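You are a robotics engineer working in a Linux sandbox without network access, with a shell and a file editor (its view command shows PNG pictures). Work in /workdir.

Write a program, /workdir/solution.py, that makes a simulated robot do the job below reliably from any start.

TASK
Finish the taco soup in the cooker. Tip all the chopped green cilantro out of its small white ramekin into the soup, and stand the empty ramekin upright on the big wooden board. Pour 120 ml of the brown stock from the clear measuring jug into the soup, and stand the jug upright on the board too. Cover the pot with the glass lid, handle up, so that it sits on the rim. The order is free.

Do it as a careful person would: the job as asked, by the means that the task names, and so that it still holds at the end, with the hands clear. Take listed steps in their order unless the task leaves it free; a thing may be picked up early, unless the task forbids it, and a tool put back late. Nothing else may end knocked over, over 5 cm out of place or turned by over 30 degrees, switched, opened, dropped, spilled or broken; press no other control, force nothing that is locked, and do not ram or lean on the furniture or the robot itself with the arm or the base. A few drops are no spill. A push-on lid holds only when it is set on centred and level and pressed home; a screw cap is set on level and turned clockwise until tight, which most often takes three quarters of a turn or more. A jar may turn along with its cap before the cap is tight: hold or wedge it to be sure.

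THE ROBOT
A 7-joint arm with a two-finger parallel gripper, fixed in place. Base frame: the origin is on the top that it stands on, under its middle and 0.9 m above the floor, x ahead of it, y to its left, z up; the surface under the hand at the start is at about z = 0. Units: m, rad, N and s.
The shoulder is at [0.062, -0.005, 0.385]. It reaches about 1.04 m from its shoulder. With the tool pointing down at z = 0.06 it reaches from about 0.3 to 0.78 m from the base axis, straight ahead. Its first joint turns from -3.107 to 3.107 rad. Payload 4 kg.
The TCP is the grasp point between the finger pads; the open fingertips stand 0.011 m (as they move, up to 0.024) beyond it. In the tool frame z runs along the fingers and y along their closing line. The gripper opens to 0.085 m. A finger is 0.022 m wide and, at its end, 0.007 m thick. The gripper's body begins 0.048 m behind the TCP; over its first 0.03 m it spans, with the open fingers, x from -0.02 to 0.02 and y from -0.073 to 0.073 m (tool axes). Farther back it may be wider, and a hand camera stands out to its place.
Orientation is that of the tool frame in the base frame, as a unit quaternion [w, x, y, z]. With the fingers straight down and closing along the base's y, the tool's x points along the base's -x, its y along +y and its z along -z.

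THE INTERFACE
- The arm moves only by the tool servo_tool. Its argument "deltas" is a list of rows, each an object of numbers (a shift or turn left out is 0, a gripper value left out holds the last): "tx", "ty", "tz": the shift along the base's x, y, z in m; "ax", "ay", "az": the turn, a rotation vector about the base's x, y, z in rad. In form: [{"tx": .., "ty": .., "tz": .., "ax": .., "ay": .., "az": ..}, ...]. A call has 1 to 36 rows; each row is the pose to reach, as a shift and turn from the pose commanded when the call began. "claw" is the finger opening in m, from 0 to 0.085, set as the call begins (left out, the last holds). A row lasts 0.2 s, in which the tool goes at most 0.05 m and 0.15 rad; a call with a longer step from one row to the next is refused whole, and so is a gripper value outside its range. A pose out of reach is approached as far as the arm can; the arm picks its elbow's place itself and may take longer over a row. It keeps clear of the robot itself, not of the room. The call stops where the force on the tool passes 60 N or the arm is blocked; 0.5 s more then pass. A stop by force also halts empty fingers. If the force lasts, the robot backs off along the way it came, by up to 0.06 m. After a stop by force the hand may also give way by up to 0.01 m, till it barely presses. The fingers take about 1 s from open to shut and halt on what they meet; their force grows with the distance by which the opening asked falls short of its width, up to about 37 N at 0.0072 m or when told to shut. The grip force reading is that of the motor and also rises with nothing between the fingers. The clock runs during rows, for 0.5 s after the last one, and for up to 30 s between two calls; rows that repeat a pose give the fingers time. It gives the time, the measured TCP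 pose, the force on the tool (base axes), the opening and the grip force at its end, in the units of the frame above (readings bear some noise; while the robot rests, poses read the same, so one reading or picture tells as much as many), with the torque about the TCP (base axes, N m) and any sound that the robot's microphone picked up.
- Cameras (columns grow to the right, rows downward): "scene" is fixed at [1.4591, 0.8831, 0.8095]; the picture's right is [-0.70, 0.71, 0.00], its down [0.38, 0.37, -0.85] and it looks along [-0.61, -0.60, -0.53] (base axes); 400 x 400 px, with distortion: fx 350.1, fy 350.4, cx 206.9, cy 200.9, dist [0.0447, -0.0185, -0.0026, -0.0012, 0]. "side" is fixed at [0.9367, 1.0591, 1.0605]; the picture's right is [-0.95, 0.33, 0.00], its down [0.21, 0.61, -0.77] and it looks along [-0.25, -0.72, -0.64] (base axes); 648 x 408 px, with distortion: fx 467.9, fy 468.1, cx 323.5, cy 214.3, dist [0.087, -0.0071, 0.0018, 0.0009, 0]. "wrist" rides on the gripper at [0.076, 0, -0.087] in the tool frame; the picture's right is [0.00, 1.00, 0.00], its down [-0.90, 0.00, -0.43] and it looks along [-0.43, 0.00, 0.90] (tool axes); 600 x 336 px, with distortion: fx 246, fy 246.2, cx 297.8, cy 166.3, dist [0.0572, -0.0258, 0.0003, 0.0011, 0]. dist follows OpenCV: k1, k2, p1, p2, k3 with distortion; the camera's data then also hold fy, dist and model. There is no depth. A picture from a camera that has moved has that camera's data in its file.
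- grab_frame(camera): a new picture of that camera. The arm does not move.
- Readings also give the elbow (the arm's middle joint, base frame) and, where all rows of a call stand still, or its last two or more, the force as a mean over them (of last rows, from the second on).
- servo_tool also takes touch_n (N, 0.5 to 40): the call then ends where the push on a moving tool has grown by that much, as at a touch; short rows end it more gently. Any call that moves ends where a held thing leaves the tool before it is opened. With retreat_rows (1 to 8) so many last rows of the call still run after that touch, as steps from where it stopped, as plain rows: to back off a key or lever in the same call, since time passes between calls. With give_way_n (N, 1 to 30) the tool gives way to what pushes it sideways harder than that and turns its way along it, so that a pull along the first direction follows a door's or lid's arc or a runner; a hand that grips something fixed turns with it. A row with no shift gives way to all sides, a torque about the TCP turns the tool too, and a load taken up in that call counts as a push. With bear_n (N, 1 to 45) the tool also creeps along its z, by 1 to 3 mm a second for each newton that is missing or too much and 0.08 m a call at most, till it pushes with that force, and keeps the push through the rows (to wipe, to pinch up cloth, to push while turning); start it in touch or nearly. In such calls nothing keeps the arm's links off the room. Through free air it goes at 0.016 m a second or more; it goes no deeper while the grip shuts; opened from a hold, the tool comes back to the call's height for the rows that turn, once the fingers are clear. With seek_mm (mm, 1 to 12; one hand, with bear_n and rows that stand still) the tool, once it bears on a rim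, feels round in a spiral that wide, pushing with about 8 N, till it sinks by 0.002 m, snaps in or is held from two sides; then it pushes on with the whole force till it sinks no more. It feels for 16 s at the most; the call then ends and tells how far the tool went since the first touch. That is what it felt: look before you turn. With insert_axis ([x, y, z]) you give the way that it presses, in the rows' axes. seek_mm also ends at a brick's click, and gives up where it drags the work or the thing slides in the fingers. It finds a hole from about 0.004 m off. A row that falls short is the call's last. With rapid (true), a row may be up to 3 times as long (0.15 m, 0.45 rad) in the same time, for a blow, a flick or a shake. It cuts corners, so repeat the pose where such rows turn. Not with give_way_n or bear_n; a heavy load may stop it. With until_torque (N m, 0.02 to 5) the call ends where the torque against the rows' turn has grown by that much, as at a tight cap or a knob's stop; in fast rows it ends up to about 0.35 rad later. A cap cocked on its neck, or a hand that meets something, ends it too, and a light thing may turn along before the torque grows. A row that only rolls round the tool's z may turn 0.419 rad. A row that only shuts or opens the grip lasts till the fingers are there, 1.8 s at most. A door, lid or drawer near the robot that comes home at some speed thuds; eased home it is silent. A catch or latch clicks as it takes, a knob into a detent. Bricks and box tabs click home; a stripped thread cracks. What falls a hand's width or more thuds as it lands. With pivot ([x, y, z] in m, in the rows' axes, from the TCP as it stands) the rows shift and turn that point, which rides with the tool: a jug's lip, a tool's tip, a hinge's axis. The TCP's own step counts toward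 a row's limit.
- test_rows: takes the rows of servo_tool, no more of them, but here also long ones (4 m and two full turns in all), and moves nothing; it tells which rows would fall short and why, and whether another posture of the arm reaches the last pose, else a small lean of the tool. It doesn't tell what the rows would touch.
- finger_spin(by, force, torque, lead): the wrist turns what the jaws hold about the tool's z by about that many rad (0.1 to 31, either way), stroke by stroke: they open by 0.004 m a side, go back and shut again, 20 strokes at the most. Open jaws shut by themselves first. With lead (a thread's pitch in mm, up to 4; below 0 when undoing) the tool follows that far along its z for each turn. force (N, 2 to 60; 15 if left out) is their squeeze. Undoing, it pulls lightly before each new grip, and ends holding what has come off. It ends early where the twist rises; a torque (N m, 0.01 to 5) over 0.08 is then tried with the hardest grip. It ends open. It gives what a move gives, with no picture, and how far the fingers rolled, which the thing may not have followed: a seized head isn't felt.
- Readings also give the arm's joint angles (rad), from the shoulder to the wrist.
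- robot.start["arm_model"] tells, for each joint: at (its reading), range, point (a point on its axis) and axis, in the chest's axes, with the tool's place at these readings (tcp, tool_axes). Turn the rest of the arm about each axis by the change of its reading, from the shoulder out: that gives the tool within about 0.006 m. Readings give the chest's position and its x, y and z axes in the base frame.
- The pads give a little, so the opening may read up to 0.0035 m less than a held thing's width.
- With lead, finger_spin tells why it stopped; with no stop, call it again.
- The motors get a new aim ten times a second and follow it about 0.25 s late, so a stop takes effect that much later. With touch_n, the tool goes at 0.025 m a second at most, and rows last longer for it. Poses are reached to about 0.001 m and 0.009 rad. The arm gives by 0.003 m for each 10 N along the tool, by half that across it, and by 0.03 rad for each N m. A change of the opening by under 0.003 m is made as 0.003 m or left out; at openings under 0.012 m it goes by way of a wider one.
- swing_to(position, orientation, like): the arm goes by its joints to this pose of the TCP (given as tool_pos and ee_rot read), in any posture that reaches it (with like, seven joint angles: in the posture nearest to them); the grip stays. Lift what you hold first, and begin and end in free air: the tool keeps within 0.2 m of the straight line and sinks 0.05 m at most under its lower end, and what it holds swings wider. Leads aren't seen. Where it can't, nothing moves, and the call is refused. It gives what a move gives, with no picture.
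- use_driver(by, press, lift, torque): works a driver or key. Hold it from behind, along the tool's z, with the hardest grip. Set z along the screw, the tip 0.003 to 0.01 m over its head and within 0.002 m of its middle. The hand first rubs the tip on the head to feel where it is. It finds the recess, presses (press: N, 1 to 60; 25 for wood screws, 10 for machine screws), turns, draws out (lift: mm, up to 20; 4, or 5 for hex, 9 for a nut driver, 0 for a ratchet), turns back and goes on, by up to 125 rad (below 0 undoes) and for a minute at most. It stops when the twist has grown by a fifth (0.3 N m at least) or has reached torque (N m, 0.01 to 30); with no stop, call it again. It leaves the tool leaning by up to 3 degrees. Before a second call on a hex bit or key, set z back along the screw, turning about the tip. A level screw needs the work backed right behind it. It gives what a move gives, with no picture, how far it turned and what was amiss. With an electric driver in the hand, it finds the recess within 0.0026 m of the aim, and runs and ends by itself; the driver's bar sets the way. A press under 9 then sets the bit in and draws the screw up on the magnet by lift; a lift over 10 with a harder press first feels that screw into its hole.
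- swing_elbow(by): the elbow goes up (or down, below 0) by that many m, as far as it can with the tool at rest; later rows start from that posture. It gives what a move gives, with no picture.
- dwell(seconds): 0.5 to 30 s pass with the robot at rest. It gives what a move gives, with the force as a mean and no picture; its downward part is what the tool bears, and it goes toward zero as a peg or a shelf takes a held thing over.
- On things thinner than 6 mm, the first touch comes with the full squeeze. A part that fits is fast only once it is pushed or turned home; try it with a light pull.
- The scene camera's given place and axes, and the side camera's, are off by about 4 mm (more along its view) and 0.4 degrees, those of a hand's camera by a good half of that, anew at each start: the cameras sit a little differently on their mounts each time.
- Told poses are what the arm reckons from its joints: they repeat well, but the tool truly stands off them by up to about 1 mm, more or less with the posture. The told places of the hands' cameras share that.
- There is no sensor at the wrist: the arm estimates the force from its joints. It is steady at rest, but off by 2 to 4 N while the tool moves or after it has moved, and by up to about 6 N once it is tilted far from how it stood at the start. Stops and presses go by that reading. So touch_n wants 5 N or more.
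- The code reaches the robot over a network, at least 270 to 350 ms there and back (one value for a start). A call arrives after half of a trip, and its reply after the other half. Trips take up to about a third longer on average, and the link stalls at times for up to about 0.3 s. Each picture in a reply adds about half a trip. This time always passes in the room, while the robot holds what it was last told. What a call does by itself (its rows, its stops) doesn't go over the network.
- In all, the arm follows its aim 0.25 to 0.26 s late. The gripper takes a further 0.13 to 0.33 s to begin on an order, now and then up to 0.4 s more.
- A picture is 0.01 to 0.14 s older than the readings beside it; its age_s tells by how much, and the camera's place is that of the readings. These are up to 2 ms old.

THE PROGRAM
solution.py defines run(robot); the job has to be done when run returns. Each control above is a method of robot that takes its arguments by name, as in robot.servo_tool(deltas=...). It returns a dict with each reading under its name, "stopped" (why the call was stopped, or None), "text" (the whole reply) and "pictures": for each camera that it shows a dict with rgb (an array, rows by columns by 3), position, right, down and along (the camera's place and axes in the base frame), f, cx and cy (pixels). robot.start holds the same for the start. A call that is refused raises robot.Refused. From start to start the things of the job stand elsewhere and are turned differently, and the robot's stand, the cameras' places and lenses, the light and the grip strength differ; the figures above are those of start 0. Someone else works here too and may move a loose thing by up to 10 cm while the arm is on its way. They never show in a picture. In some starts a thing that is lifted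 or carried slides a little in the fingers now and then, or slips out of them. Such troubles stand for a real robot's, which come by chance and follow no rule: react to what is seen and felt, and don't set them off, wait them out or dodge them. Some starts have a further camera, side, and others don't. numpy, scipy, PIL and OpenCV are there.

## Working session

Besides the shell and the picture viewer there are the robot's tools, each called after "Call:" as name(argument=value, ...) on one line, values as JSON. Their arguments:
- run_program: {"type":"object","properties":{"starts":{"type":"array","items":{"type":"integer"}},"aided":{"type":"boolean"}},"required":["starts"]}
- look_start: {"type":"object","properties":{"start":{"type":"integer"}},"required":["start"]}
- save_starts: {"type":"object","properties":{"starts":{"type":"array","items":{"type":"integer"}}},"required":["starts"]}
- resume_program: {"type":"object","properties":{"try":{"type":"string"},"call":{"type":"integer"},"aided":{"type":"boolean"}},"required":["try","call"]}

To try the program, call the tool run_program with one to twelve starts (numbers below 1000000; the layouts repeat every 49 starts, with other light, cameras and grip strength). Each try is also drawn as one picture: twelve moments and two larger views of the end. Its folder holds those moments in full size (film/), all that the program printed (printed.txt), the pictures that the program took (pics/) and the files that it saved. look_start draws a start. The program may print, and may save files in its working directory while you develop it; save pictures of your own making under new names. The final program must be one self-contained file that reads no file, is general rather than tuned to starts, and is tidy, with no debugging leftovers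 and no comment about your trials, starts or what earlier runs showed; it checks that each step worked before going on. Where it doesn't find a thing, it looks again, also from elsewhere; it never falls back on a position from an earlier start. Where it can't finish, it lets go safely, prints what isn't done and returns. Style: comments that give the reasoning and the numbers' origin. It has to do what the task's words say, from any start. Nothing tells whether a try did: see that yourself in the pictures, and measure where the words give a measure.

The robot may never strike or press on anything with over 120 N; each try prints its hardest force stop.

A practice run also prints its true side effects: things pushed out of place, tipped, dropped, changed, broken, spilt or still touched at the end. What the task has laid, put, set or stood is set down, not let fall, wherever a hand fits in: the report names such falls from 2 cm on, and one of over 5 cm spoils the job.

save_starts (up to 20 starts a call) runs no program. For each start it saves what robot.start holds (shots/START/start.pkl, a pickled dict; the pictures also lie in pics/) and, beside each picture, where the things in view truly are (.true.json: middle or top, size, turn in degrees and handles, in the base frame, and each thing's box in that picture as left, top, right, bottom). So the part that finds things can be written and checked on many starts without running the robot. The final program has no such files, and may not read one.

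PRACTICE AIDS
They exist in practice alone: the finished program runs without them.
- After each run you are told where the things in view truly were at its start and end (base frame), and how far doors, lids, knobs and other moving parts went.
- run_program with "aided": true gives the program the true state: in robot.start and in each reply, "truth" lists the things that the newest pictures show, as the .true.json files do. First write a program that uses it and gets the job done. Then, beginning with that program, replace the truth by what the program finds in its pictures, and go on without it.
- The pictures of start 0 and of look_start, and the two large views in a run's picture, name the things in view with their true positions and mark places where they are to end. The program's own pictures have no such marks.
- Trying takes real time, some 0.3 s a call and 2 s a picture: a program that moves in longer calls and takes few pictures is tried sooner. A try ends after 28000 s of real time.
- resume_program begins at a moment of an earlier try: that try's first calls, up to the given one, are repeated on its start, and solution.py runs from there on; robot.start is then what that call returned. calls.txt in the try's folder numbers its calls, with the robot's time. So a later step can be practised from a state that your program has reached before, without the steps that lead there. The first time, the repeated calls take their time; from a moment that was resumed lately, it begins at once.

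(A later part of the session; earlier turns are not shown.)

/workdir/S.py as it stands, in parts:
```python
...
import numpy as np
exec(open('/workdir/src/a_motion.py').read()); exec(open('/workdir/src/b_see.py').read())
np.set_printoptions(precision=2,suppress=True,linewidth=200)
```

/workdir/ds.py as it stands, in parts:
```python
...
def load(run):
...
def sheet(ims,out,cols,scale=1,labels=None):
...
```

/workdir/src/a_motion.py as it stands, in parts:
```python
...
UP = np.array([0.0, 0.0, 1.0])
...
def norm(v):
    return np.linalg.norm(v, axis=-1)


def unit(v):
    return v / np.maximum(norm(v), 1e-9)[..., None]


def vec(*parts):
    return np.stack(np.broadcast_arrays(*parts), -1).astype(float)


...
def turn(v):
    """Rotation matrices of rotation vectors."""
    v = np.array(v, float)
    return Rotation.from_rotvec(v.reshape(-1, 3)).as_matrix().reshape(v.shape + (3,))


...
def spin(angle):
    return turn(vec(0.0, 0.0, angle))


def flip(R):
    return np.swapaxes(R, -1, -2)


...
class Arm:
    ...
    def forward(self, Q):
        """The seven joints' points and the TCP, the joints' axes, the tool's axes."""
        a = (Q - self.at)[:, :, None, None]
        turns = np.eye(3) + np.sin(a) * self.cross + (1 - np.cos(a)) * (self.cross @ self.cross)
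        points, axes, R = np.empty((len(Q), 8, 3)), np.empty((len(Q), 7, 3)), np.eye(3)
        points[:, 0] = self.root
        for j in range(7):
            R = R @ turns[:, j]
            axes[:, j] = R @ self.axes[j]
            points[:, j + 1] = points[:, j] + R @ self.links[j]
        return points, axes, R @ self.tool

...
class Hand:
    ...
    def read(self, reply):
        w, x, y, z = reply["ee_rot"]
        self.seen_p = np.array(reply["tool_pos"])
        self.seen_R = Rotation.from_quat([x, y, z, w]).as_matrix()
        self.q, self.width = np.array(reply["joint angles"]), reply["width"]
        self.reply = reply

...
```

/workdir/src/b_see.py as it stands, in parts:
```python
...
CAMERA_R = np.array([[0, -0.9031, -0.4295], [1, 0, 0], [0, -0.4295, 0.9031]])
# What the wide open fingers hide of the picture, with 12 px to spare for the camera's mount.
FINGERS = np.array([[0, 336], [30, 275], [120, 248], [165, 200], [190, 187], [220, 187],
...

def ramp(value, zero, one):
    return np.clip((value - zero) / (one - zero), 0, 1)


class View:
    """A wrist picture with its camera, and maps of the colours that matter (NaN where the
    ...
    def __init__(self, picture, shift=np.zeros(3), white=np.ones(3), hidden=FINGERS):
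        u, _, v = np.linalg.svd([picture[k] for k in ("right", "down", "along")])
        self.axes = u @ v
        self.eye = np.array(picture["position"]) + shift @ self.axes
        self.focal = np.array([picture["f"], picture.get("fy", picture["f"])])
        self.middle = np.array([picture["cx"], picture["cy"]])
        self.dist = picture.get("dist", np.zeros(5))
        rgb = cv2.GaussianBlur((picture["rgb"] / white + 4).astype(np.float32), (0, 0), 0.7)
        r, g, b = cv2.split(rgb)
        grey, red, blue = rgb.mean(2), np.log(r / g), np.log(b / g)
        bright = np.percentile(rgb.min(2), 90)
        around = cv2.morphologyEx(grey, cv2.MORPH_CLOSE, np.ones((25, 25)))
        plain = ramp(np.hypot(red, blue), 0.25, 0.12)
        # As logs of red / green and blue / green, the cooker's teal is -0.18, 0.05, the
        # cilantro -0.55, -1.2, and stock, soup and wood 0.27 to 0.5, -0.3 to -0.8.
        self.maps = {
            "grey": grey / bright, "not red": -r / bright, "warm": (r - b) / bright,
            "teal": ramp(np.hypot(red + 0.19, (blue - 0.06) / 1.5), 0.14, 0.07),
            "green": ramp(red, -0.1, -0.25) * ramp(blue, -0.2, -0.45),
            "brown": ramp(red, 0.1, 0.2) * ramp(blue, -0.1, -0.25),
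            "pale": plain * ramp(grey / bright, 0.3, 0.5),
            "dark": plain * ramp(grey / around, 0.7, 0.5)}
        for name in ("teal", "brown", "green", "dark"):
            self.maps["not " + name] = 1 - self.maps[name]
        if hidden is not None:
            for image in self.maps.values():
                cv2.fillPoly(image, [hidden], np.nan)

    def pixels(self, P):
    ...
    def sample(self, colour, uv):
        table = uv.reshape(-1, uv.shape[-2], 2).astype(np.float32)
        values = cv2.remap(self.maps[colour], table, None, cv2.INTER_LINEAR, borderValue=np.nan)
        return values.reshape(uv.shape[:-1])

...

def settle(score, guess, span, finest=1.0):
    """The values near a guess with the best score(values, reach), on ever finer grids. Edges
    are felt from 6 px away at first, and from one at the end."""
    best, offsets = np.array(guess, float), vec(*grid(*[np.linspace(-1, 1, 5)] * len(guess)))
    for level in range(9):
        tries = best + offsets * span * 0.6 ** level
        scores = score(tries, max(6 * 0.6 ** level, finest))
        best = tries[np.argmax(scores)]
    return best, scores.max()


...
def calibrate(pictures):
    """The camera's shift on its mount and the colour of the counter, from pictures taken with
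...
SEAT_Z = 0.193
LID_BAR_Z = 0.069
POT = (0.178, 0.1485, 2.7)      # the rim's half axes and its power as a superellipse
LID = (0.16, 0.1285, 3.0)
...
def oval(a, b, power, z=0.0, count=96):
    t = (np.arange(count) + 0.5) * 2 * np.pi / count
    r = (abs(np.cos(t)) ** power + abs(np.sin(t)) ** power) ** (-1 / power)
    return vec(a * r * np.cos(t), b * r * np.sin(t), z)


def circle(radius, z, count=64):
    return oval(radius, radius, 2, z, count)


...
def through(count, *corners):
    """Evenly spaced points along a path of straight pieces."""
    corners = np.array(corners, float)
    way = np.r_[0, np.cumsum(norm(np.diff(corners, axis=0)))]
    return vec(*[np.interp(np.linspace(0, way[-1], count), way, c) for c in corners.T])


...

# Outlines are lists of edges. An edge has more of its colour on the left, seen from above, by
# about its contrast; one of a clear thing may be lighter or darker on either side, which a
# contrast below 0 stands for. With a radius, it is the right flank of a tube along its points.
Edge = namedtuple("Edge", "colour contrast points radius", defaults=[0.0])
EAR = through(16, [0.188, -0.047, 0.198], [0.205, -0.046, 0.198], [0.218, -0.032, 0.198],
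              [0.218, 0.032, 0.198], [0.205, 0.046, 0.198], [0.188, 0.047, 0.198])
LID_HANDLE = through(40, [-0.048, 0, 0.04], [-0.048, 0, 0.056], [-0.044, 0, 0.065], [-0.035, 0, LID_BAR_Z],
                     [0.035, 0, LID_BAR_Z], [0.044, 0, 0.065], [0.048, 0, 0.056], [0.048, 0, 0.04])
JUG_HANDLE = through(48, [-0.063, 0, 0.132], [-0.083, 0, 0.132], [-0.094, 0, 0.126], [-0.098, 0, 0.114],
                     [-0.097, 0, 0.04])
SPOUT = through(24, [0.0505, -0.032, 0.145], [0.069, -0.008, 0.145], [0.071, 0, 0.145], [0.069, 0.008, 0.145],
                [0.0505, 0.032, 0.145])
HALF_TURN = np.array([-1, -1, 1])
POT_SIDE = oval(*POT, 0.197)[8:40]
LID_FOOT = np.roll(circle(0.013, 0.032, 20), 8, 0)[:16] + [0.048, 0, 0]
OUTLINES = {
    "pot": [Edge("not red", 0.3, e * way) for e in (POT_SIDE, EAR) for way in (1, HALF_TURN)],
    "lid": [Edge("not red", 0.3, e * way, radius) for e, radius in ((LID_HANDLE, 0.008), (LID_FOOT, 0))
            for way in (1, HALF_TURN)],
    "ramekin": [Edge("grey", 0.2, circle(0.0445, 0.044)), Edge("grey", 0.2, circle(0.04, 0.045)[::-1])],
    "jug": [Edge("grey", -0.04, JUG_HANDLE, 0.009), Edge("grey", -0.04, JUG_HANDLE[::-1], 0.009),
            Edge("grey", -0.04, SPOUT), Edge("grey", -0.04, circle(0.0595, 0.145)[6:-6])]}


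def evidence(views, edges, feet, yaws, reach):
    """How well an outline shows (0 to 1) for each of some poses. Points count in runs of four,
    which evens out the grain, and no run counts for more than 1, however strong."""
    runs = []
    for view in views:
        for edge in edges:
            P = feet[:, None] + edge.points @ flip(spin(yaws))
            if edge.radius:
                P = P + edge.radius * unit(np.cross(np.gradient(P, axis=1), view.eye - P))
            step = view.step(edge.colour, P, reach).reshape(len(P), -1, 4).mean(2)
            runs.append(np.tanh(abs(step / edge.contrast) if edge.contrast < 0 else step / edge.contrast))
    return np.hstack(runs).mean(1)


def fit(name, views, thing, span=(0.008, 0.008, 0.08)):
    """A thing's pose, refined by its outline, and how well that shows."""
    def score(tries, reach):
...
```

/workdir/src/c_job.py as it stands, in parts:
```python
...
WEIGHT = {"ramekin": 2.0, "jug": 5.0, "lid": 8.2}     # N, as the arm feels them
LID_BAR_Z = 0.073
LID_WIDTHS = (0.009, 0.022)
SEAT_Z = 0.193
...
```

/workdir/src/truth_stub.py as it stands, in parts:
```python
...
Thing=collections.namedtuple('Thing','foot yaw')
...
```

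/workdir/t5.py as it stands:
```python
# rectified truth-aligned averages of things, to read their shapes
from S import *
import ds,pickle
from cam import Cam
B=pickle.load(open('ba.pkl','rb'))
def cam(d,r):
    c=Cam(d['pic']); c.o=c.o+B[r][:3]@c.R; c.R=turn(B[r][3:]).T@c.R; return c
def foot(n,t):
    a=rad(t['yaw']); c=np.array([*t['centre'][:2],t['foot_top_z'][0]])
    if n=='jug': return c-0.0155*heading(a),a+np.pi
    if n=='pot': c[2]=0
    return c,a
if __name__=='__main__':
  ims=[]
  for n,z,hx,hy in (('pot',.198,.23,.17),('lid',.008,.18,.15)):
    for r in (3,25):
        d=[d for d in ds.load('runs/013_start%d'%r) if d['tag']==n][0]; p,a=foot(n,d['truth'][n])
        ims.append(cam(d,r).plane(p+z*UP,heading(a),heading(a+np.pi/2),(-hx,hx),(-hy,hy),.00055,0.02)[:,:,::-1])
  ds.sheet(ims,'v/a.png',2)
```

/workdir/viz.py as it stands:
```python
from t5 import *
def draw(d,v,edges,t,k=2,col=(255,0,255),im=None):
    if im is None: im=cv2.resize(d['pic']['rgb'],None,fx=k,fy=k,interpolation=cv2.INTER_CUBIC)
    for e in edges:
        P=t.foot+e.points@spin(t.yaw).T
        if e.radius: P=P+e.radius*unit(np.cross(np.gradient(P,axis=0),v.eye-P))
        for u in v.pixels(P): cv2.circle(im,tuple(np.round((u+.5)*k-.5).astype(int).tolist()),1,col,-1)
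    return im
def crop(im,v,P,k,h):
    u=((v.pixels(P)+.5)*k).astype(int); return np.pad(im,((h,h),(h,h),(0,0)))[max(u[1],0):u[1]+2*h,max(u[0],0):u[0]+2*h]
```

View /workdir/v/a.png

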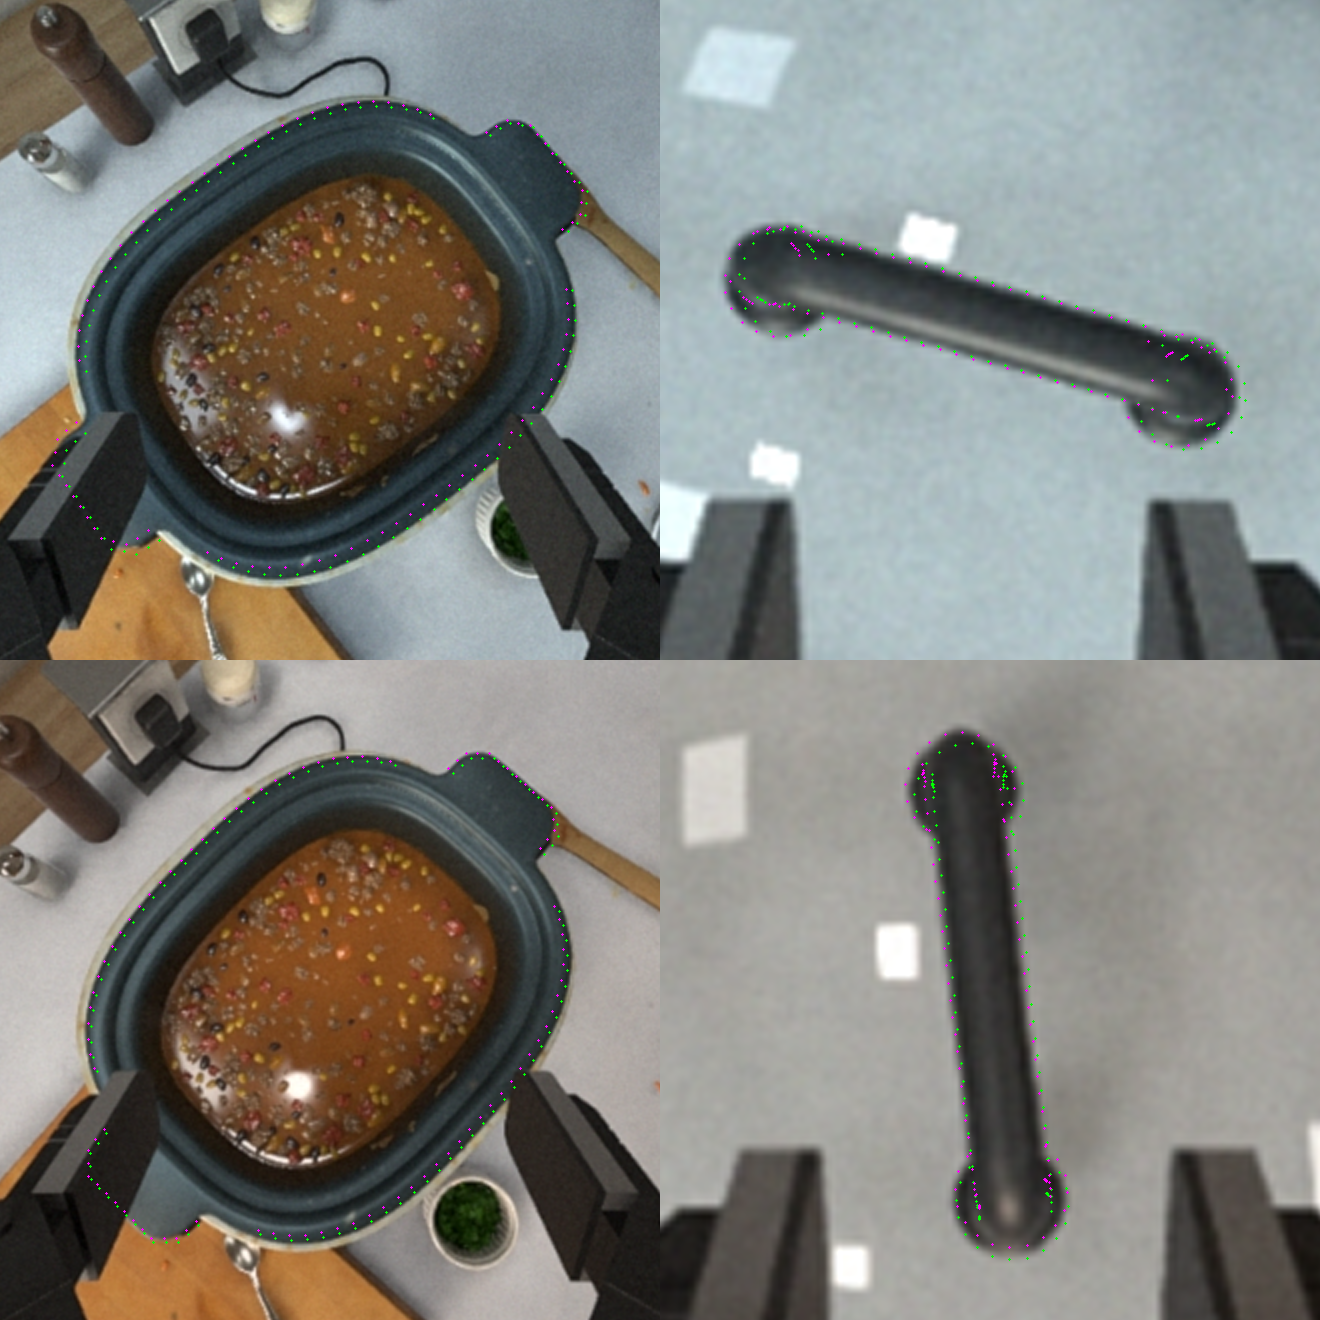

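```bash
cd /workdir && cat > t9.py <<'E'
from viz import *
from scipy.optimize import minimize
def view(d,r,sh,w,mode):
    v=View(d['pic'],sh if mode!='ba' else B[r][:3],w,FINGERS if d['width']>.08 else np.array([[245,178],[352,178],[400,235],[560,336],[40,336],[195,235]]))
    if mode=='ba': v.axes=turn(B[r][3:]).T@v.axes
    return v
D={}
for r in B:
    L=ds.load('runs/013_start%d'%r); sh,w=calibrate([d['pic'] for d in L[:4]]); D[r]=(L,sh,w)
def ear(x,y): return through(16,[0.19,-y,0.198],[x-.014,-y+.001,0.198],[x-.004,-y+.006,.198],[x,-y+.017,0.198],[x,y-.017,0.198],[x-.004,y-.006,.198],[x-.014,y-.001,0.198],[0.19,y,0.198])
def pot(s): return [Edge("not red",0.3,e*way) for e in (oval(s[0],s[1],s[2]*100,0.197)[6:42],ear(s[3],s[4])) for way in(1,HALF_TURN)]
def opt(f,x0,sc):
    x=np.array(x0)
    for reach in(3,2,1,1):
        r=minimize(lambda u:-f(x+u*sc,reach),np.zeros(len(x)),method='Nelder-Mead',options=dict(initial_simplex=np.vstack([np.zeros(len(x)),np.eye(len(x))*reach]),xatol=.02,fatol=1e-4,maxfev=1500)); x=x+r.x*sc
    return x,-r.fun
if __name__=='__main__':
  for mode in('f','ba'):
   for r,(L,sh,w) in D.items():
    d=L[4]; v=view(d,r,sh,w,mode); p,a=foot('pot',d['truth']['pot'])
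    x,m=opt(lambda x,reach:evidence([v],pot(x[3:]),(p+spin(a)@[x[0],x[1],0])[None],np.array([a+x[2]]),reach)[0],[0,.002,0,.18,.15,.028,.22,.048],np.array([1,1,5,1,1,1,1,1])*.001)
    print(mode,r,'%.2f'%m,np.round(x*1000,1))
E
python3 t9.py
```

```text
f 0 0.58 [ -2.   -0.6   3.2 181.3 151.2  27.5 219.1  47.7]
f 3 0.65 [  0.3   1.7   4.6 180.6 151.   27.7 219.2  47.3]
f 8 0.63 [  0.7   0.3   3.  181.6 151.3  27.1 218.9  48.4]
f 24 0.53 [ -1.3  -0.7   2.6 180.3 150.5  27.7 218.4  47.4]
f 25 0.65 [  2.3   2.1   7.8 181.3 151.3  27.4 219.4  46.9]
f 26 0.68 [ -0.8   1.3   7.  180.7 150.9  27.1 218.5  46.9]
f 32 0.65 [ -2.    2.8   0.5 181.7 151.7  27.1 219.6  48. ]
f 41 0.63 [  0.5   0.9   3.2 180.7 151.2  27.5 218.8  47.1]
ba 0 0.59 [ -0.3   0.8   2.9 180.9 151.1  27.7 219.   48. ]
ba 3 0.65 [ -0.    0.4   4.9 179.8 150.1  27.4 217.5  46.8]
ba 8 0.63 [  0.2  -0.4   5.4 178.8 149.   27.  215.3  47.1]
ba 24 0.53 [ -1.3   0.2   1.3 181.8 151.2  27.4 218.9  47.7]
ba 25 0.65 [  1.5   2.    5.8 181.6 151.6  27.3 219.6  47. ]
ba 26 0.68 [ -1.6   1.1   2.3 180.3 150.6  27.3 218.4  46.8]
ba 32 0.65 [ -0.1   0.8   6.2 181.4 151.4  27.3 219.8  48.1]
ba 41 0.63 [  1.5   1.2   0.6 181.  151.3  27.2 218.9  47. ]
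```

```bash
cd /workdir && cat > t10.py <<'E'
from t9 import *
def lid(s):
    lx,bz,br,tr,fx,fz,fr,a,b,pw,rz=s
    t=np.linspace(0,np.pi/2,5); bend=vec(lx-br+br*np.sin(t),0,bz-br+br*np.cos(t))
    half=np.vstack([[[0,0,bz],[0.01,0,bz],[0.02,0,bz],[.028,0,bz]],bend,[[lx,0,.05],[lx,0,.045],[lx,0,.04]]]); H=np.vstack([half[::-1]*HALF_TURN,half]); H[11,0]-=.003; H[12,0]+=.003
    F=np.roll(circle(fr,fz,20),8,0)[:16]+[fx,0,0]
    return [Edge("not red",0.3,e*way,rr) for e,rr in((H,tr),(F,0)) for way in(1,HALF_TURN)]+[Edge("grey",-0.15,oval(a,b,pw*100,rz))]
items=[]
for r,(L,sh,w) in D.items():
    for d in L:
        if d['tag'] in('lid','last lid') and d['truth']['lid']['tilt']<1 and d['time']>0:
            p,a=foot('lid',d['truth']['lid']); 
            if p[2]>.1: p[2]=SEAT_Z
            items.append([r,d,view(d,r,sh,w,'f'),p,a,np.zeros(3)])
s=np.array([.049,.069,.014,.008,.049,.032,.013,.159,.127,.029,.004])
def ev(it,E,x,reach): return evidence([it[2]],E,(it[3]+spin(it[4])@[x[0],x[1],0])[None],np.array([it[4]+x[2]]),reach)[0]
for k in range(3):
    E=lid(s)
    for it in items: it[5],m=opt(lambda x,reach:ev(it,E,x,reach),it[5],np.array([1,1,5])*.001); it[6:]=[m]
    for reach in(2,1,1):
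      for j in range(len(s)):
        c=[s+np.eye(len(s))[j]*t*.0004*reach for t in range(-3,4)]; s=c[np.argmax([sum(ev(it,E,it[5],reach) for it in items) for E in map(lid,c)])]
    print(np.round(s*1000,1))
for it in items: print(it[0],it[1]['tag'],'%.2f z%.2f'%(it[6],it[3][2]),np.round(it[5]*1000,1))
ims=[crop(draw(it[1],it[2],lid(s),Thing(it[3]+spin(it[4])@(it[5]*[1,1,0]),it[4]+it[5][2]),2),it[2],it[3],2,270) for it in items[3:9]]
ds.sheet(ims,'v/a.png',3)
E
python3 t10.py
```

```text
[ 51.   67.4  14.8   8.   48.2  28.4  13.4 158.6 127.4  28.6   4.8]
[ 51.   67.   14.8   8.   47.8  28.   13.4 158.6 127.8  27.8   5.6]
[ 51.   67.   14.8   8.   47.8  28.   13.4 158.2 128.2  27.8   5.6]
0 lid 0.44 z0.00 [-4.1  0.1  6.2]
0 lid 0.44 z0.00 [-3.8 -0.   6.8]
0 lid 0.44 z0.00 [-4.2 -0.2  2.5]
3 lid 0.42 z0.00 [ 3.8  1.4 -4.4]
3 last lid 0.34 z0.00 [4.3 1.9 8.9]
3 lid 0.43 z0.19 [2.  1.  0.2]
8 lid 0.40 z0.00 [ 1.   0.1 -0.2]
8 last lid 0.25 z0.00 [ 0.1 -1.7  5.9]
8 lid 0.40 z0.19 [ -2.5  -1.3 -35. ]
24 lid 0.41 z0.00 [-1.7 -0.4 20.2]
24 last lid 0.27 z0.00 [-0.1 -0.1 -5.9]
25 lid 0.44 z0.00 [4.1 1.4 1.4]
25 last lid 0.33 z0.00 [  6.2   1.7 -31.2]
26 lid 0.36 z0.00 [ 3.5  0.  -0.1]
26 last lid 0.27 z0.00 [ 0.5 -0.2 -0.5]
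32 lid 0.47 z0.00 [-5.8  0.3 11.6]
32 last lid 0.28 z0.00 [ 1.1  2.5 15.5]
41 lid 0.47 z0.00 [ 3.8  1.5 -5.2]
41 last lid 0.26 z0.00 [  0.7   1.2 -10.6]
41 lid 0.53 z0.19 [-1.8  0.6  7.5]
```

View /workdir/v/a.png

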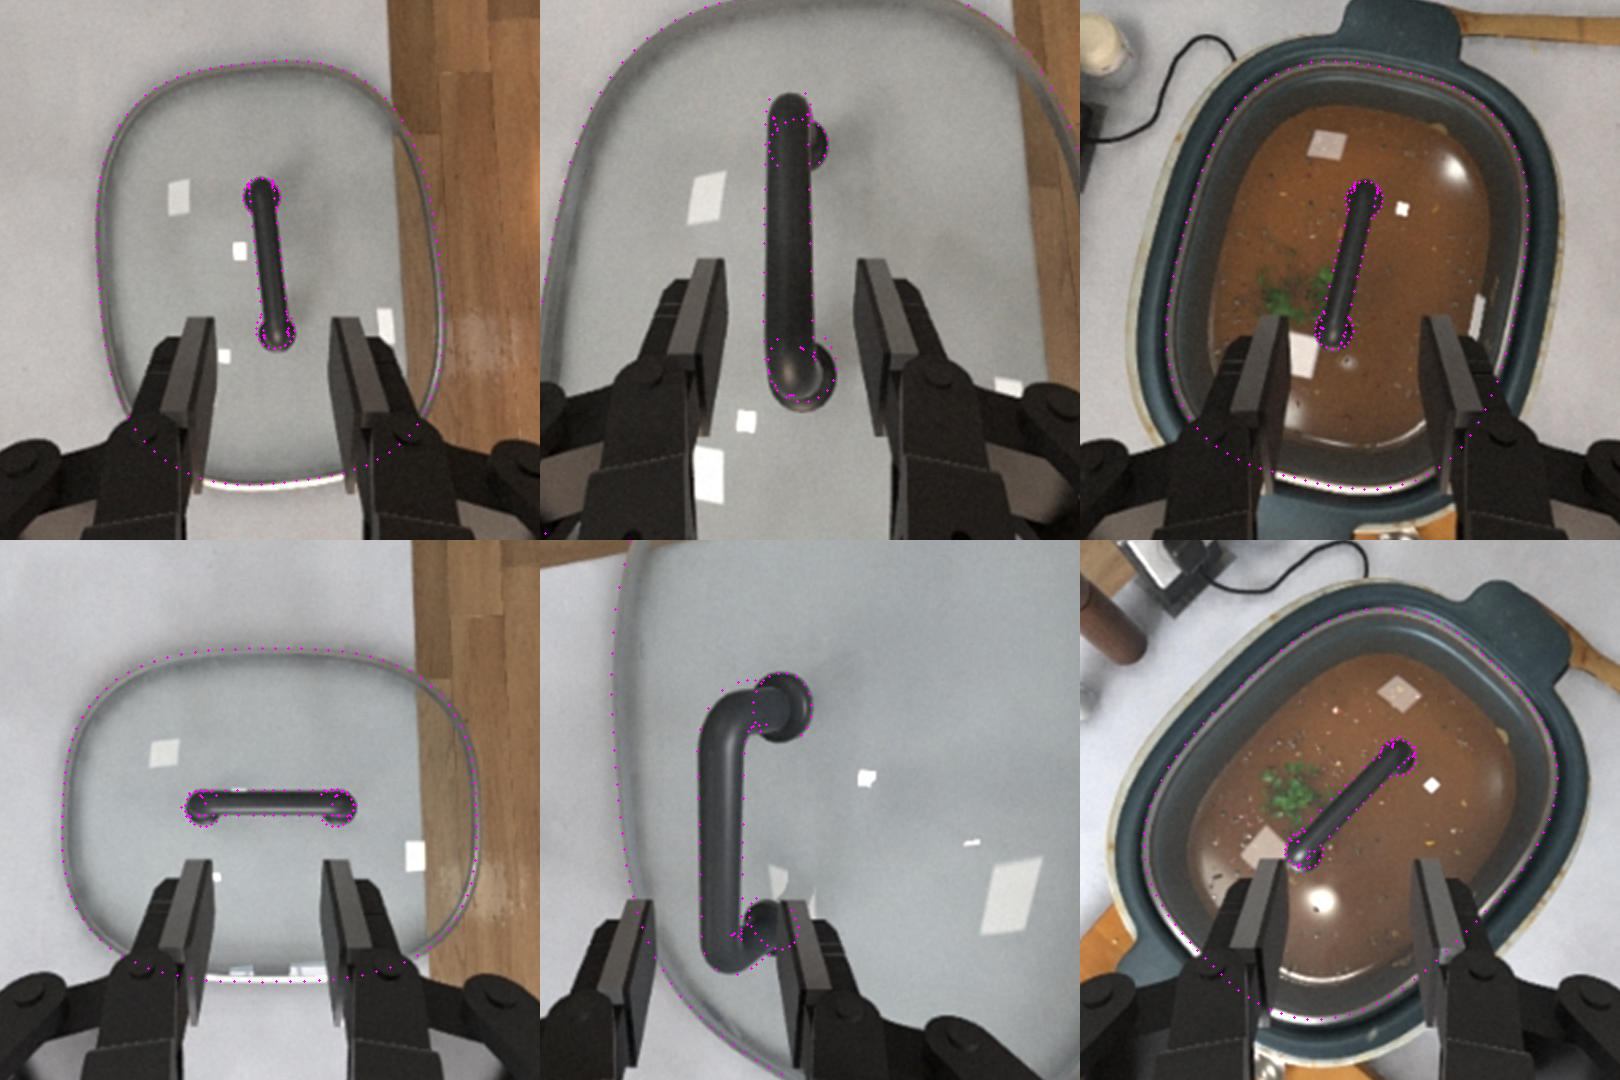

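```bash
cd /workdir && cat > t11.py <<'E'
from t9 import *
acc=[]
for r,(L,sh,w) in D.items():
    m=np.max([d['pic']['rgb'].max(2) for d in L[:7]],0); mn=np.median([d['pic']['rgb'].mean(2) for d in L[:7]],0)
    k=0.1/(0.1-sh[2]); c=np.array([297.8,166.3]); M=np.c_[np.eye(2)*k,c-k*c-246*sh[:2]/(0.1-sh[2])]
    acc.append(cv2.warpAffine(m,M,(600,336),flags=cv2.INTER_LINEAR|cv2.WARP_INVERSE_MAP,borderMode=cv2.BORDER_REPLICATE))
a=np.mean(acc,0).astype(np.uint8); im=cv2.cvtColor(cv2.resize(a[170:],None,fx=3,fy=3),cv2.COLOR_GRAY2RGB)
half=np.array([[10,336],[40,282],[88,266],[128,258],[156,220],[178,205],[188,194],[212,194],[220,236],[182,308],[186,336],[232,336],[236,321]])
P=np.vstack([half,half[::-1]*[-1,1]+[596,0]])
cv2.polylines(im,[((P-[0,170])*3).astype(np.int32)],True,(255,0,0))
ds.sheet([im],'v/a.png',1)
E
python3 t11.py
```

```text
(no output)
```

View /workdir/v/a.png

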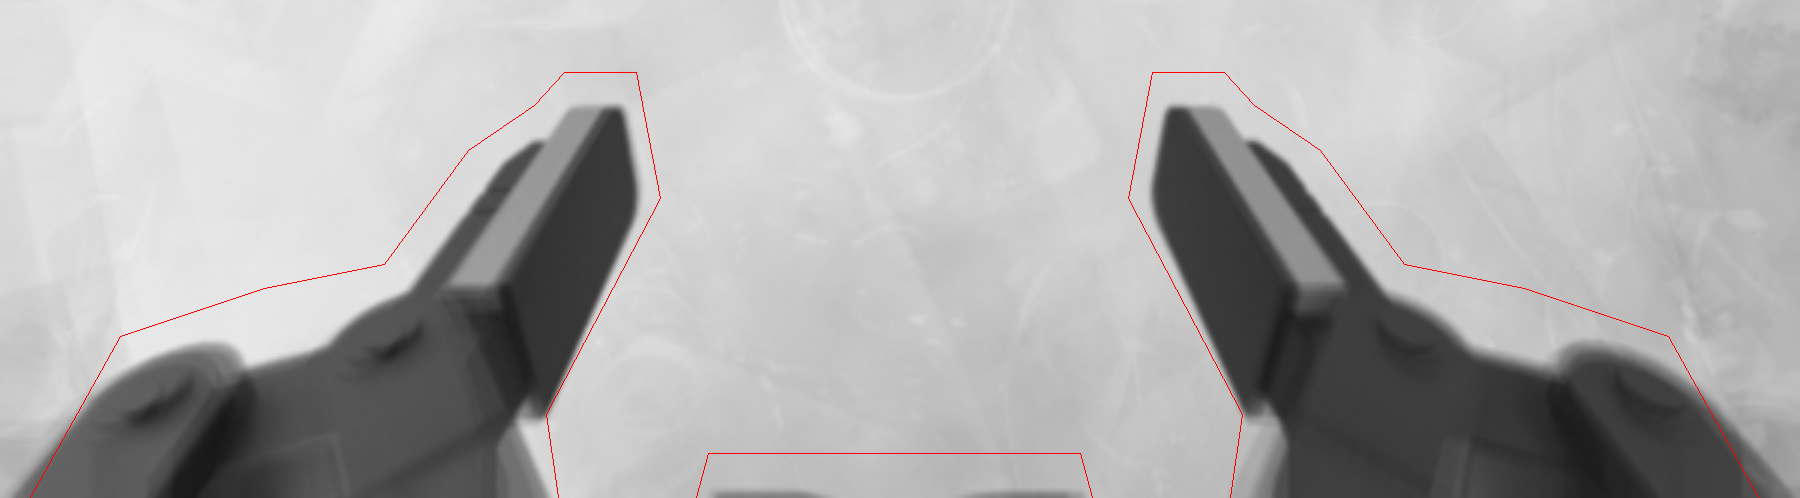

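```bash
cd /workdir && python3 - <<'E'
s=open('src/b_see.py').read()
a=s.index("# What the wide open"); b=s.index("def ramp")
s=s[:a]+'''# What the wide open fingers hide of the picture, with 5 px to spare: the left half, mirrored.
FINGERS = np.array([[-10, 345], [36, 286], [80, 274], [133, 262], [165, 218], [188, 200],
                    [212, 200], [218, 238], [188, 308], [190, 345], [228, 345], [232, 324]])
FINGERS = np.vstack([FINGERS, FINGERS[::-1] * [-1, 1] + [596, 0]])


'''+s[b:]
s=s.replace('''        if hidden is not None:
            for image in self.maps.values():
                cv2.fillPoly(image, [hidden], np.nan)
''','''        if hidden is not None:      # the fingers are 0.1 m from the camera
            hidden = ((hidden - self.middle) * 0.1 - self.focal * shift[:2]) / (0.1 - shift[2])
            for image in self.maps.values():
                cv2.fillPoly(image, [np.int32(hidden + self.middle)], np.nan)
''')
s=s.replace("POT = (0.178, 0.1485, 2.7) ","POT = (0.181, 0.1512, 2.74)")
a=s.index("# Outlines are lists"); 
s=s[:a]+'''# Outlines are lists of edges. An edge has more of its colour on the left, seen from above, by
# about its contrast; one of a clear thing may be lighter or darker on either side, which a
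# contrast below 0 stands for. With radii, it is the outline of a body made of balls.
Edge = namedtuple("Edge", "colour contrast points radii", defaults=[None])
HALF_TURN = np.array([-1, -1, 1])
POT_SIDE = oval(*POT, 0.197, 128)[8:56]
EAR = through(24, [0.19, -0.0475, 0.198], [0.205, -0.0465, 0.198], [0.215, -0.0415, 0.198],
              [0.219, -0.03, 0.198], [0.219, 0.03, 0.198], [0.215, 0.0415, 0.198],
              [0.205, 0.0465, 0.198], [0.19, 0.0475, 0.198])
LID_ARM = np.vstack([through(22, [0.002, 0, LID_BAR_Z], [0.035, 0, LID_BAR_Z], [0.044, 0, 0.065],
                             [0.048, 0, 0.056], [0.048, 0, 0.036]),
                     circle(0.01, 0.032, 16) + [0.048, 0, 0]])
JUG_HANDLE = through(24, [-0.068, 0, 0.132], [-0.083, 0, 0.132], [-0.094, 0, 0.126],
                     [-0.098, 0, 0.114], [-0.097, 0, 0.04])
SPOUT = through(32, [0.0505, -0.032, 0.145], [0.069, -0.008, 0.145], [0.071, 0, 0.145],
                [0.069, 0.008, 0.145], [0.0505, 0.032, 0.145])
OUTLINES = {
    "pot": [Edge("not red", 0.3, e * way) for e in (POT_SIDE, EAR) for way in (1, HALF_TURN)],
    "lid": [Edge("not red", 0.3, np.vstack([LID_ARM, LID_ARM * HALF_TURN]),
                 np.tile([0.008] * 22 + [0.003] * 16, 2))],
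    "ramekin": [Edge("grey", 0.2, circle(0.0445, 0.044)), Edge("grey", 0.2, circle(0.04, 0.045)[::-1])],
    "jug": [Edge("grey", -0.04, JUG_HANDLE, np.linspace(0.01, 0.007, 24)), Edge("grey", -0.04, SPOUT)]}


def runs(edge, view, thing):
    """An edge as it shows in a view, in runs of four points in the thing's frame."""
    if edge.radii is None:
        return edge.points.reshape(-1, 4, 3)
    eye = (view.eye - thing.foot) @ spin(thing.yaw)
    back = unit(eye - edge.points)
    side = unit(np.cross(back, [1.0, 0, 0]))
    rings = circle(1.0, 0.0) @ np.stack([side, np.cross(back, side), back], 1)
    arcs = (edge.points[:, None] + rings * edge.radii[:, None, None]).reshape(-1, 4, 3)
    passes = norm(np.cross(unit(arcs[:, 1:3].mean(1) - eye)[:, None], edge.points - eye))
    return arcs[(passes > edge.radii - 0.0002).all(1)]


def shows(view, edge, P, reach):
    """How well runs of an edge show. Averaging along a run evens out the grain, and no run
    counts for more than 1, however strong the edge that it has met."""
    step = view.step(edge.colour, P, reach).mean(-1) / edge.contrast
    return np.tanh(abs(step) if edge.contrast < 0 else step)


def scorer(edges, views, thing):
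    """A function that tells how well an outline shows (0 to 1) for rows of x, y, yaw near
    those of a thing."""
    parts = [(view, edge, runs(edge, view, thing)) for view in views for edge in edges]

    def score(tries, reach):
        feet, R = vec(*tries.T[:2], thing.foot[2])[:, None, None], flip(spin(tries[:, 2:]))
        return np.hstack([shows(v, e, feet + P @ R, reach) for v, e, P in parts]).mean(1)
    return score


def fit(edges, views, thing, span=(0.008, 0.008, 0.08)):
    """A thing's pose, refined by its outline, and how well that shows."""
    for share in (1.0, 0.3):
        (x, y, yaw), shown = settle(scorer(edges, views, thing), [*thing.foot[:2], thing.yaw],
                                    share * np.array(span), 6 * share)
        thing = Thing(np.array([x, y, thing.foot[2]]), yaw)
    return thing, shown
'''
s=s.replace('''def settle(score, guess, span, finest=1.0):
    """The values near a guess with the best score(values, reach), on ever finer grids. Edges
    are felt from 6 px away at first, and from one at the end."""''','''def settle(score, guess, span, reach=6.0):
    """The values near a guess with the best score(values, reach), on ever finer grids. Edges
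    are felt from some pixels away at first, and from one at the end."""''')
s=s.replace("max(6 * 0.6 ** level, finest)","max(reach * 0.6 ** level, 1.0)").replace("range(9)","range(7)")
s=s.replace('''        table = uv.reshape(-1, uv.shape[-2], 2).astype(np.float32)''','''        table = uv.reshape(len(uv), -1, 2).astype(np.float32)''')
open('src/b_see.py','w').write(s)
v=open('viz.py').read()
v=v.replace('''        P=t.foot+e.points@spin(t.yaw).T
        if e.radius: P=P+e.radius*unit(np.cross(np.gradient(P,axis=0),v.eye-P))
''','''        P=t.foot+runs(e,v,t)[:,::(1 if e.radii is None else 4)].reshape(-1,3)@spin(t.yaw).T
''')
open('viz.py','w').write(v)
t=open('t9.py').read()
t=t.replace("np.array([[245,178],[352,178],[400,235],[560,336],[40,336],[195,235]])","np.array([[30,345],[195,245],[225,205],[250,186],[275,186],[277,250],[262,345],[334,345],[319,250],[321,186],[346,186],[371,205],[401,245],[566,345]])")
open('t9.py','w').write(t)
E
cat > t10.py <<'E'
from t9 import *
def lid(s):
    lx,bz,br,tr,fx,fz,fr=s
    A=np.vstack([through(22,[0.002,0,bz],[lx-br,0,bz],[lx-.293*br,0,bz-.293*br],[lx,0,bz-br],[lx,0,.036]),circle(fr,fz,16)+[fx,0,0]])
    return [Edge("not red",0.3,np.vstack([A,A*HALF_TURN]),np.tile([tr]*22+[.003]*16,2))]
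items=[]
for r,(L,sh,w) in D.items():
    for d in L:
        if d['tag'] in('lid','last lid') and d['truth']['lid']['tilt']<1 and not(r==0 and d['time']>260):
            p,a=foot('lid',d['truth']['lid']); 
            if p[2]>.1: p[2]=SEAT_Z
            items.append([r,d,view(d,r,sh,w,'f'),Thing(p,a),Thing(p,a),0])
s=np.array([.048,.069,.014,.008,.048,.032,.010])
def ev(it,E,reach): t=it[4]; return scorer(E,[it[2]],t)(np.array([[*t.foot[:2],t.yaw]]),reach)[0]
for k in range(3):
    E=lid(s)
    for it in items: it[4:]=fit(E,[it[2]],it[3])
    for reach in(2,1,1):
      for j in range(len(s)):
        c=[s+np.eye(len(s))[j]*t*.0003*reach for t in range(-3,4)]; s=c[np.argmax([sum(ev(it,E,reach) for it in items) for E in map(lid,c)])]
    print(np.round(s*1000,1))
for it in items: print(it[0],it[1]['tag'],'%.2f z%.2f'%(it[5],it[3].foot[2]),np.round((it[4].foot-it[3].foot)@spin(it[3].yaw)*1000,1)[:2],'%.1f'%np.degrees(it[4].yaw-it[3].yaw))
ims=[crop(draw(it[1],it[2],lid(s),it[4],3),it[2],it[3].foot+.05*UP,3,270) for it in items if it[1]['tag']=='last lid'][:6]
ds.sheet(ims,'v/a.png',3)
E
python3 t10.py
```

```text
[47.7 69.  10.7  8.  47.7 33.2 10. ]
[47.7 69.3 10.7  8.  47.7 33.5 10. ]
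[48.  69.6 11.   8.  48.  33.5 10. ]
0 lid 0.87 z0.00 [-0.9  0.2] 0.4
3 lid 0.82 z0.00 [1. 1.] 0.3
3 last lid 0.72 z0.00 [0.3 1.1] -0.1
3 lid 0.55 z0.19 [1.4 0.7] -0.1
8 lid 0.75 z0.00 [-0.5  0.7] -0.2
8 last lid 0.59 z0.00 [-0.7 -0.2] -0.8
8 lid 0.46 z0.19 [-1.1 -0.3] -0.7
24 lid 0.77 z0.00 [ 0.  -0.4] 0.2
24 last lid 0.75 z0.00 [0.6 0.4] 0.2
25 lid 0.79 z0.00 [1.1 1. ] 0.1
25 last lid 0.64 z0.00 [0.5 0.6] 0.4
26 lid 0.60 z0.00 [0.6 0.6] 0.3
26 last lid 0.61 z0.00 [0.7 0.7] -0.3
32 lid 0.78 z0.00 [-2.4 -0.7] 0.2
32 last lid 0.60 z0.00 [-0.3  0.4] -0.7
41 lid 0.78 z0.00 [1.9 1.4] -0.2
41 last lid 0.83 z0.00 [-0.6  0.6] -0.4
41 lid 0.64 z0.19 [ 0.4 -0. ] -0.2
```

View /workdir/v/a.png

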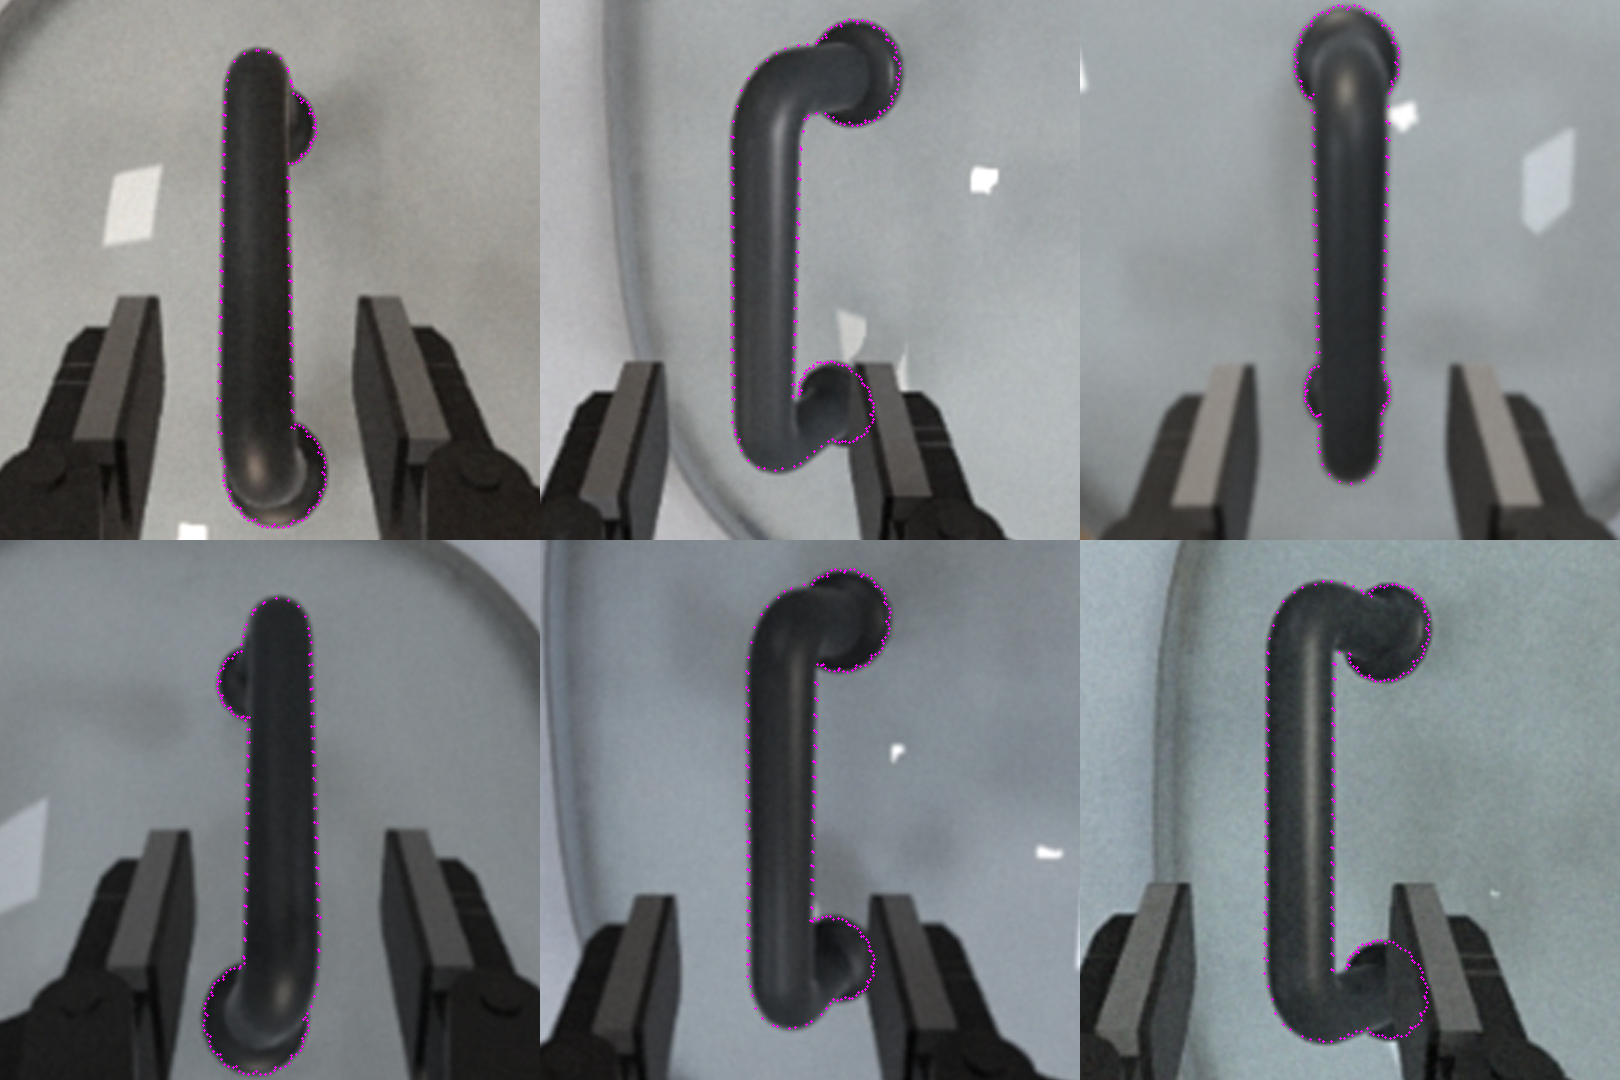

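```bash
cd /workdir && python3 - <<'E'
s=open('src/b_see.py').read()
s=s.replace("LID_BAR_Z = 0.069","LID_BAR_Z = 0.07")
s=s.replace('''[0.035, 0, LID_BAR_Z], [0.044, 0, 0.065],
                             [0.048, 0, 0.056], [0.048, 0, 0.036]),
                     circle(0.01, 0.032, 16)''','''[0.037, 0, LID_BAR_Z], [0.0448, 0, 0.0666],
                             [0.048, 0, 0.059], [0.048, 0, 0.036]),
                     circle(0.01, 0.0335, 16)''')
open('src/b_see.py','w').write(s)
E
cat > t12.py <<'E'
from t9 import *
def ram(s): return [Edge("grey",0.2,circle(s[0],s[1])),Edge("grey",0.2,circle(s[2],s[3])[::-1])]
items=[]
for r,(L,sh,w) in D.items():
    for d in L:
        if d['tag'] in('ramekin','last ramekin'):
            p,a=foot('ramekin',d['truth']['ramekin']); items.append([r,d,view(d,r,sh,w,'f'),Thing(p,a),Thing(p,a),0])
s=np.array([.0445,.044,.04,.045])
def ev(it,E,reach): t=it[4]; return scorer(E,[it[2]],t)(np.array([[*t.foot[:2],t.yaw]]),reach)[0]
for k in range(2):
    E=ram(s)
    for it in items: it[4:]=fit(E,[it[2]],it[3],(.008,.008,0))
    for reach in(2,1,1):
      for j in range(len(s)):
        c=[s+np.eye(len(s))[j]*t*.0003*reach for t in range(-3,4)]; s=c[np.argmax([sum(ev(it,E,reach) for it in items) for E in map(ram,c)])]
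    print(np.round(s*1000,1))
print(' | '.join('%d %s %.2f %s'%(it[0],it[1]['tag'][:4],it[5],np.round((it[4].foot-it[3].foot)*1000,1)[:2]) for it in items))
# jug: radial profiles of the stock disc and rim in the top views
import sys
for r,(L,sh,w) in D.items():
    J=[d for d in L if d['tag']=='jug']; out=[]
    for pair in (J[:2],J[-2:]):
        V=[view(d,r,sh,w,'f') for d in pair]; p,a=foot('jug',pair[0]['truth']['jug']); C=circle(1,0).reshape(-1,4,3)
        def sc(x,reach):
            P=p+x[:3]+C*x[3]; return np.mean([shows(v,Edge('warm',.2,None),P,reach) for v in V])
        def sr(x,reach):
            P=p+x[:3]+C[2:-2]@spin(a).T*x[3]; return np.mean([shows(v,Edge('grey',-.05,None),P,reach) for v in V])
        x,m=opt(sc,[0,0,.04 if p[2]<.01 else .025,.048],np.array([1,1,2,1])*.001); y,n=opt(sr,[0,0,.145,.0595],np.array([1,1,1,.5])*.0005)
        out.append('%.2f %s rim %.2f %s'%(m,np.round(x*1000,1),n,np.round(y*1000,1)))
    print(r,' || '.join(out))
E
python3 t12.py
```

```text
[44.8 43.7 40.  46.8]
[44.8 43.7 40.  46.8]
0 rame 0.82 [3.  1.8] | 0 last 0.44 [ 1.2 -0.2] | 0 rame 0.79 [3.7 1.6] | 3 rame 0.81 [-1.3  1.7] | 3 last 0.48 [-1.7  1.5] | 3 rame 0.78 [-2.4 -0.4] | 8 rame 0.75 [-1.5  0.4] | 8 last 0.44 [-1.3  0.6] | 8 rame 0.78 [-1.4  0.2] | 24 rame 0.64 [1.9 0.8] | 24 last 0.40 [ 1.2 -0.1] | 24 rame 0.72 [3.1 1.3] | 25 rame 0.72 [0.3 0.3] | 25 last 0.40 [-0.8  0.9] | 25 rame 0.73 [-1.1  1.4] | 26 rame 0.76 [2.  1.8] | 26 last 0.40 [2.3 1.8] | 26 rame 0.71 [0.  2.8] | 32 rame 0.83 [-3.4  1.3] | 32 last 0.47 [-1.1  1.6] | 32 rame 0.77 [-4.5  1.6] | 41 rame 0.69 [-0.9 -0.1] | 41 last 0.46 [ 0.5 -1.8] | 41 rame 0.82 [0.5 0.1]
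0 0.41 [ 2.8  2.  32.5 49.7] rim 0.69 [  0.5   1.4 146.   59.1] || 0.14 [-0.9  3.8 25.4 46. ] rim 0.75 [  3.   -1.1 142.6  59.6]
3 0.36 [ 0.6  2.5 35.8 49. ] rim 0.69 [  0.    3.8 145.3  58.3] || 0.20 [ 1.6 -0.1 27.3 44. ] rim 0.68 [ -0.4   0.  147.4  57.8]
8 0.36 [ 0.2 -0.2 44.8 49.8] rim 0.66 [ -0.4   0.3 148.1  59.6] || 0.13 [-0.6  0.9 35.2 44.6] rim 0.55 [ -0.3   1.2 144.7  60.1]
24 0.39 [-1.1  0.2 37.5 49.3] rim 0.77 [  1.6  -1.6 143.7  58.3] || 0.13 [ 1.6 -5.5 21.5 52.6] rim 0.76 [  1.6   1.5 144.5  58.2]
25 0.29 [ 1.3 -2.  55.6 47.3] rim 0.58 [  1.8   0.1 146.6  58.2] || 0.18 [ 1.5  1.5 33.4 43. ] rim 0.57 [  2.1   1.7 143.   59.5]
26 0.24 [ 0.4  1.  41.4 49.2] rim 0.64 [  1.7   0.6 146.8  57.5] || 0.11 [13.8 -8.5 -3.  34.2] rim 0.68 [  2.1   0.7 146.9  57.5]
32 0.37 [-0.2  0.4 34.4 49.5] rim 0.70 [  0.   -0.1 145.8  57.3] || 0.03 [35.4 10.7 12.  39.5] rim 0.69 [ -0.4  -0.9 146.6  58.9]
41 0.42 [-1.9  0.4 35.6 49.4] rim 0.77 [ -1.8   1.6 146.6  58.2] || 0.12 [ 1.2  1.5 28.7 42.4] rim 0.79 [ -0.6  -0.2 147.8  57.7]
```

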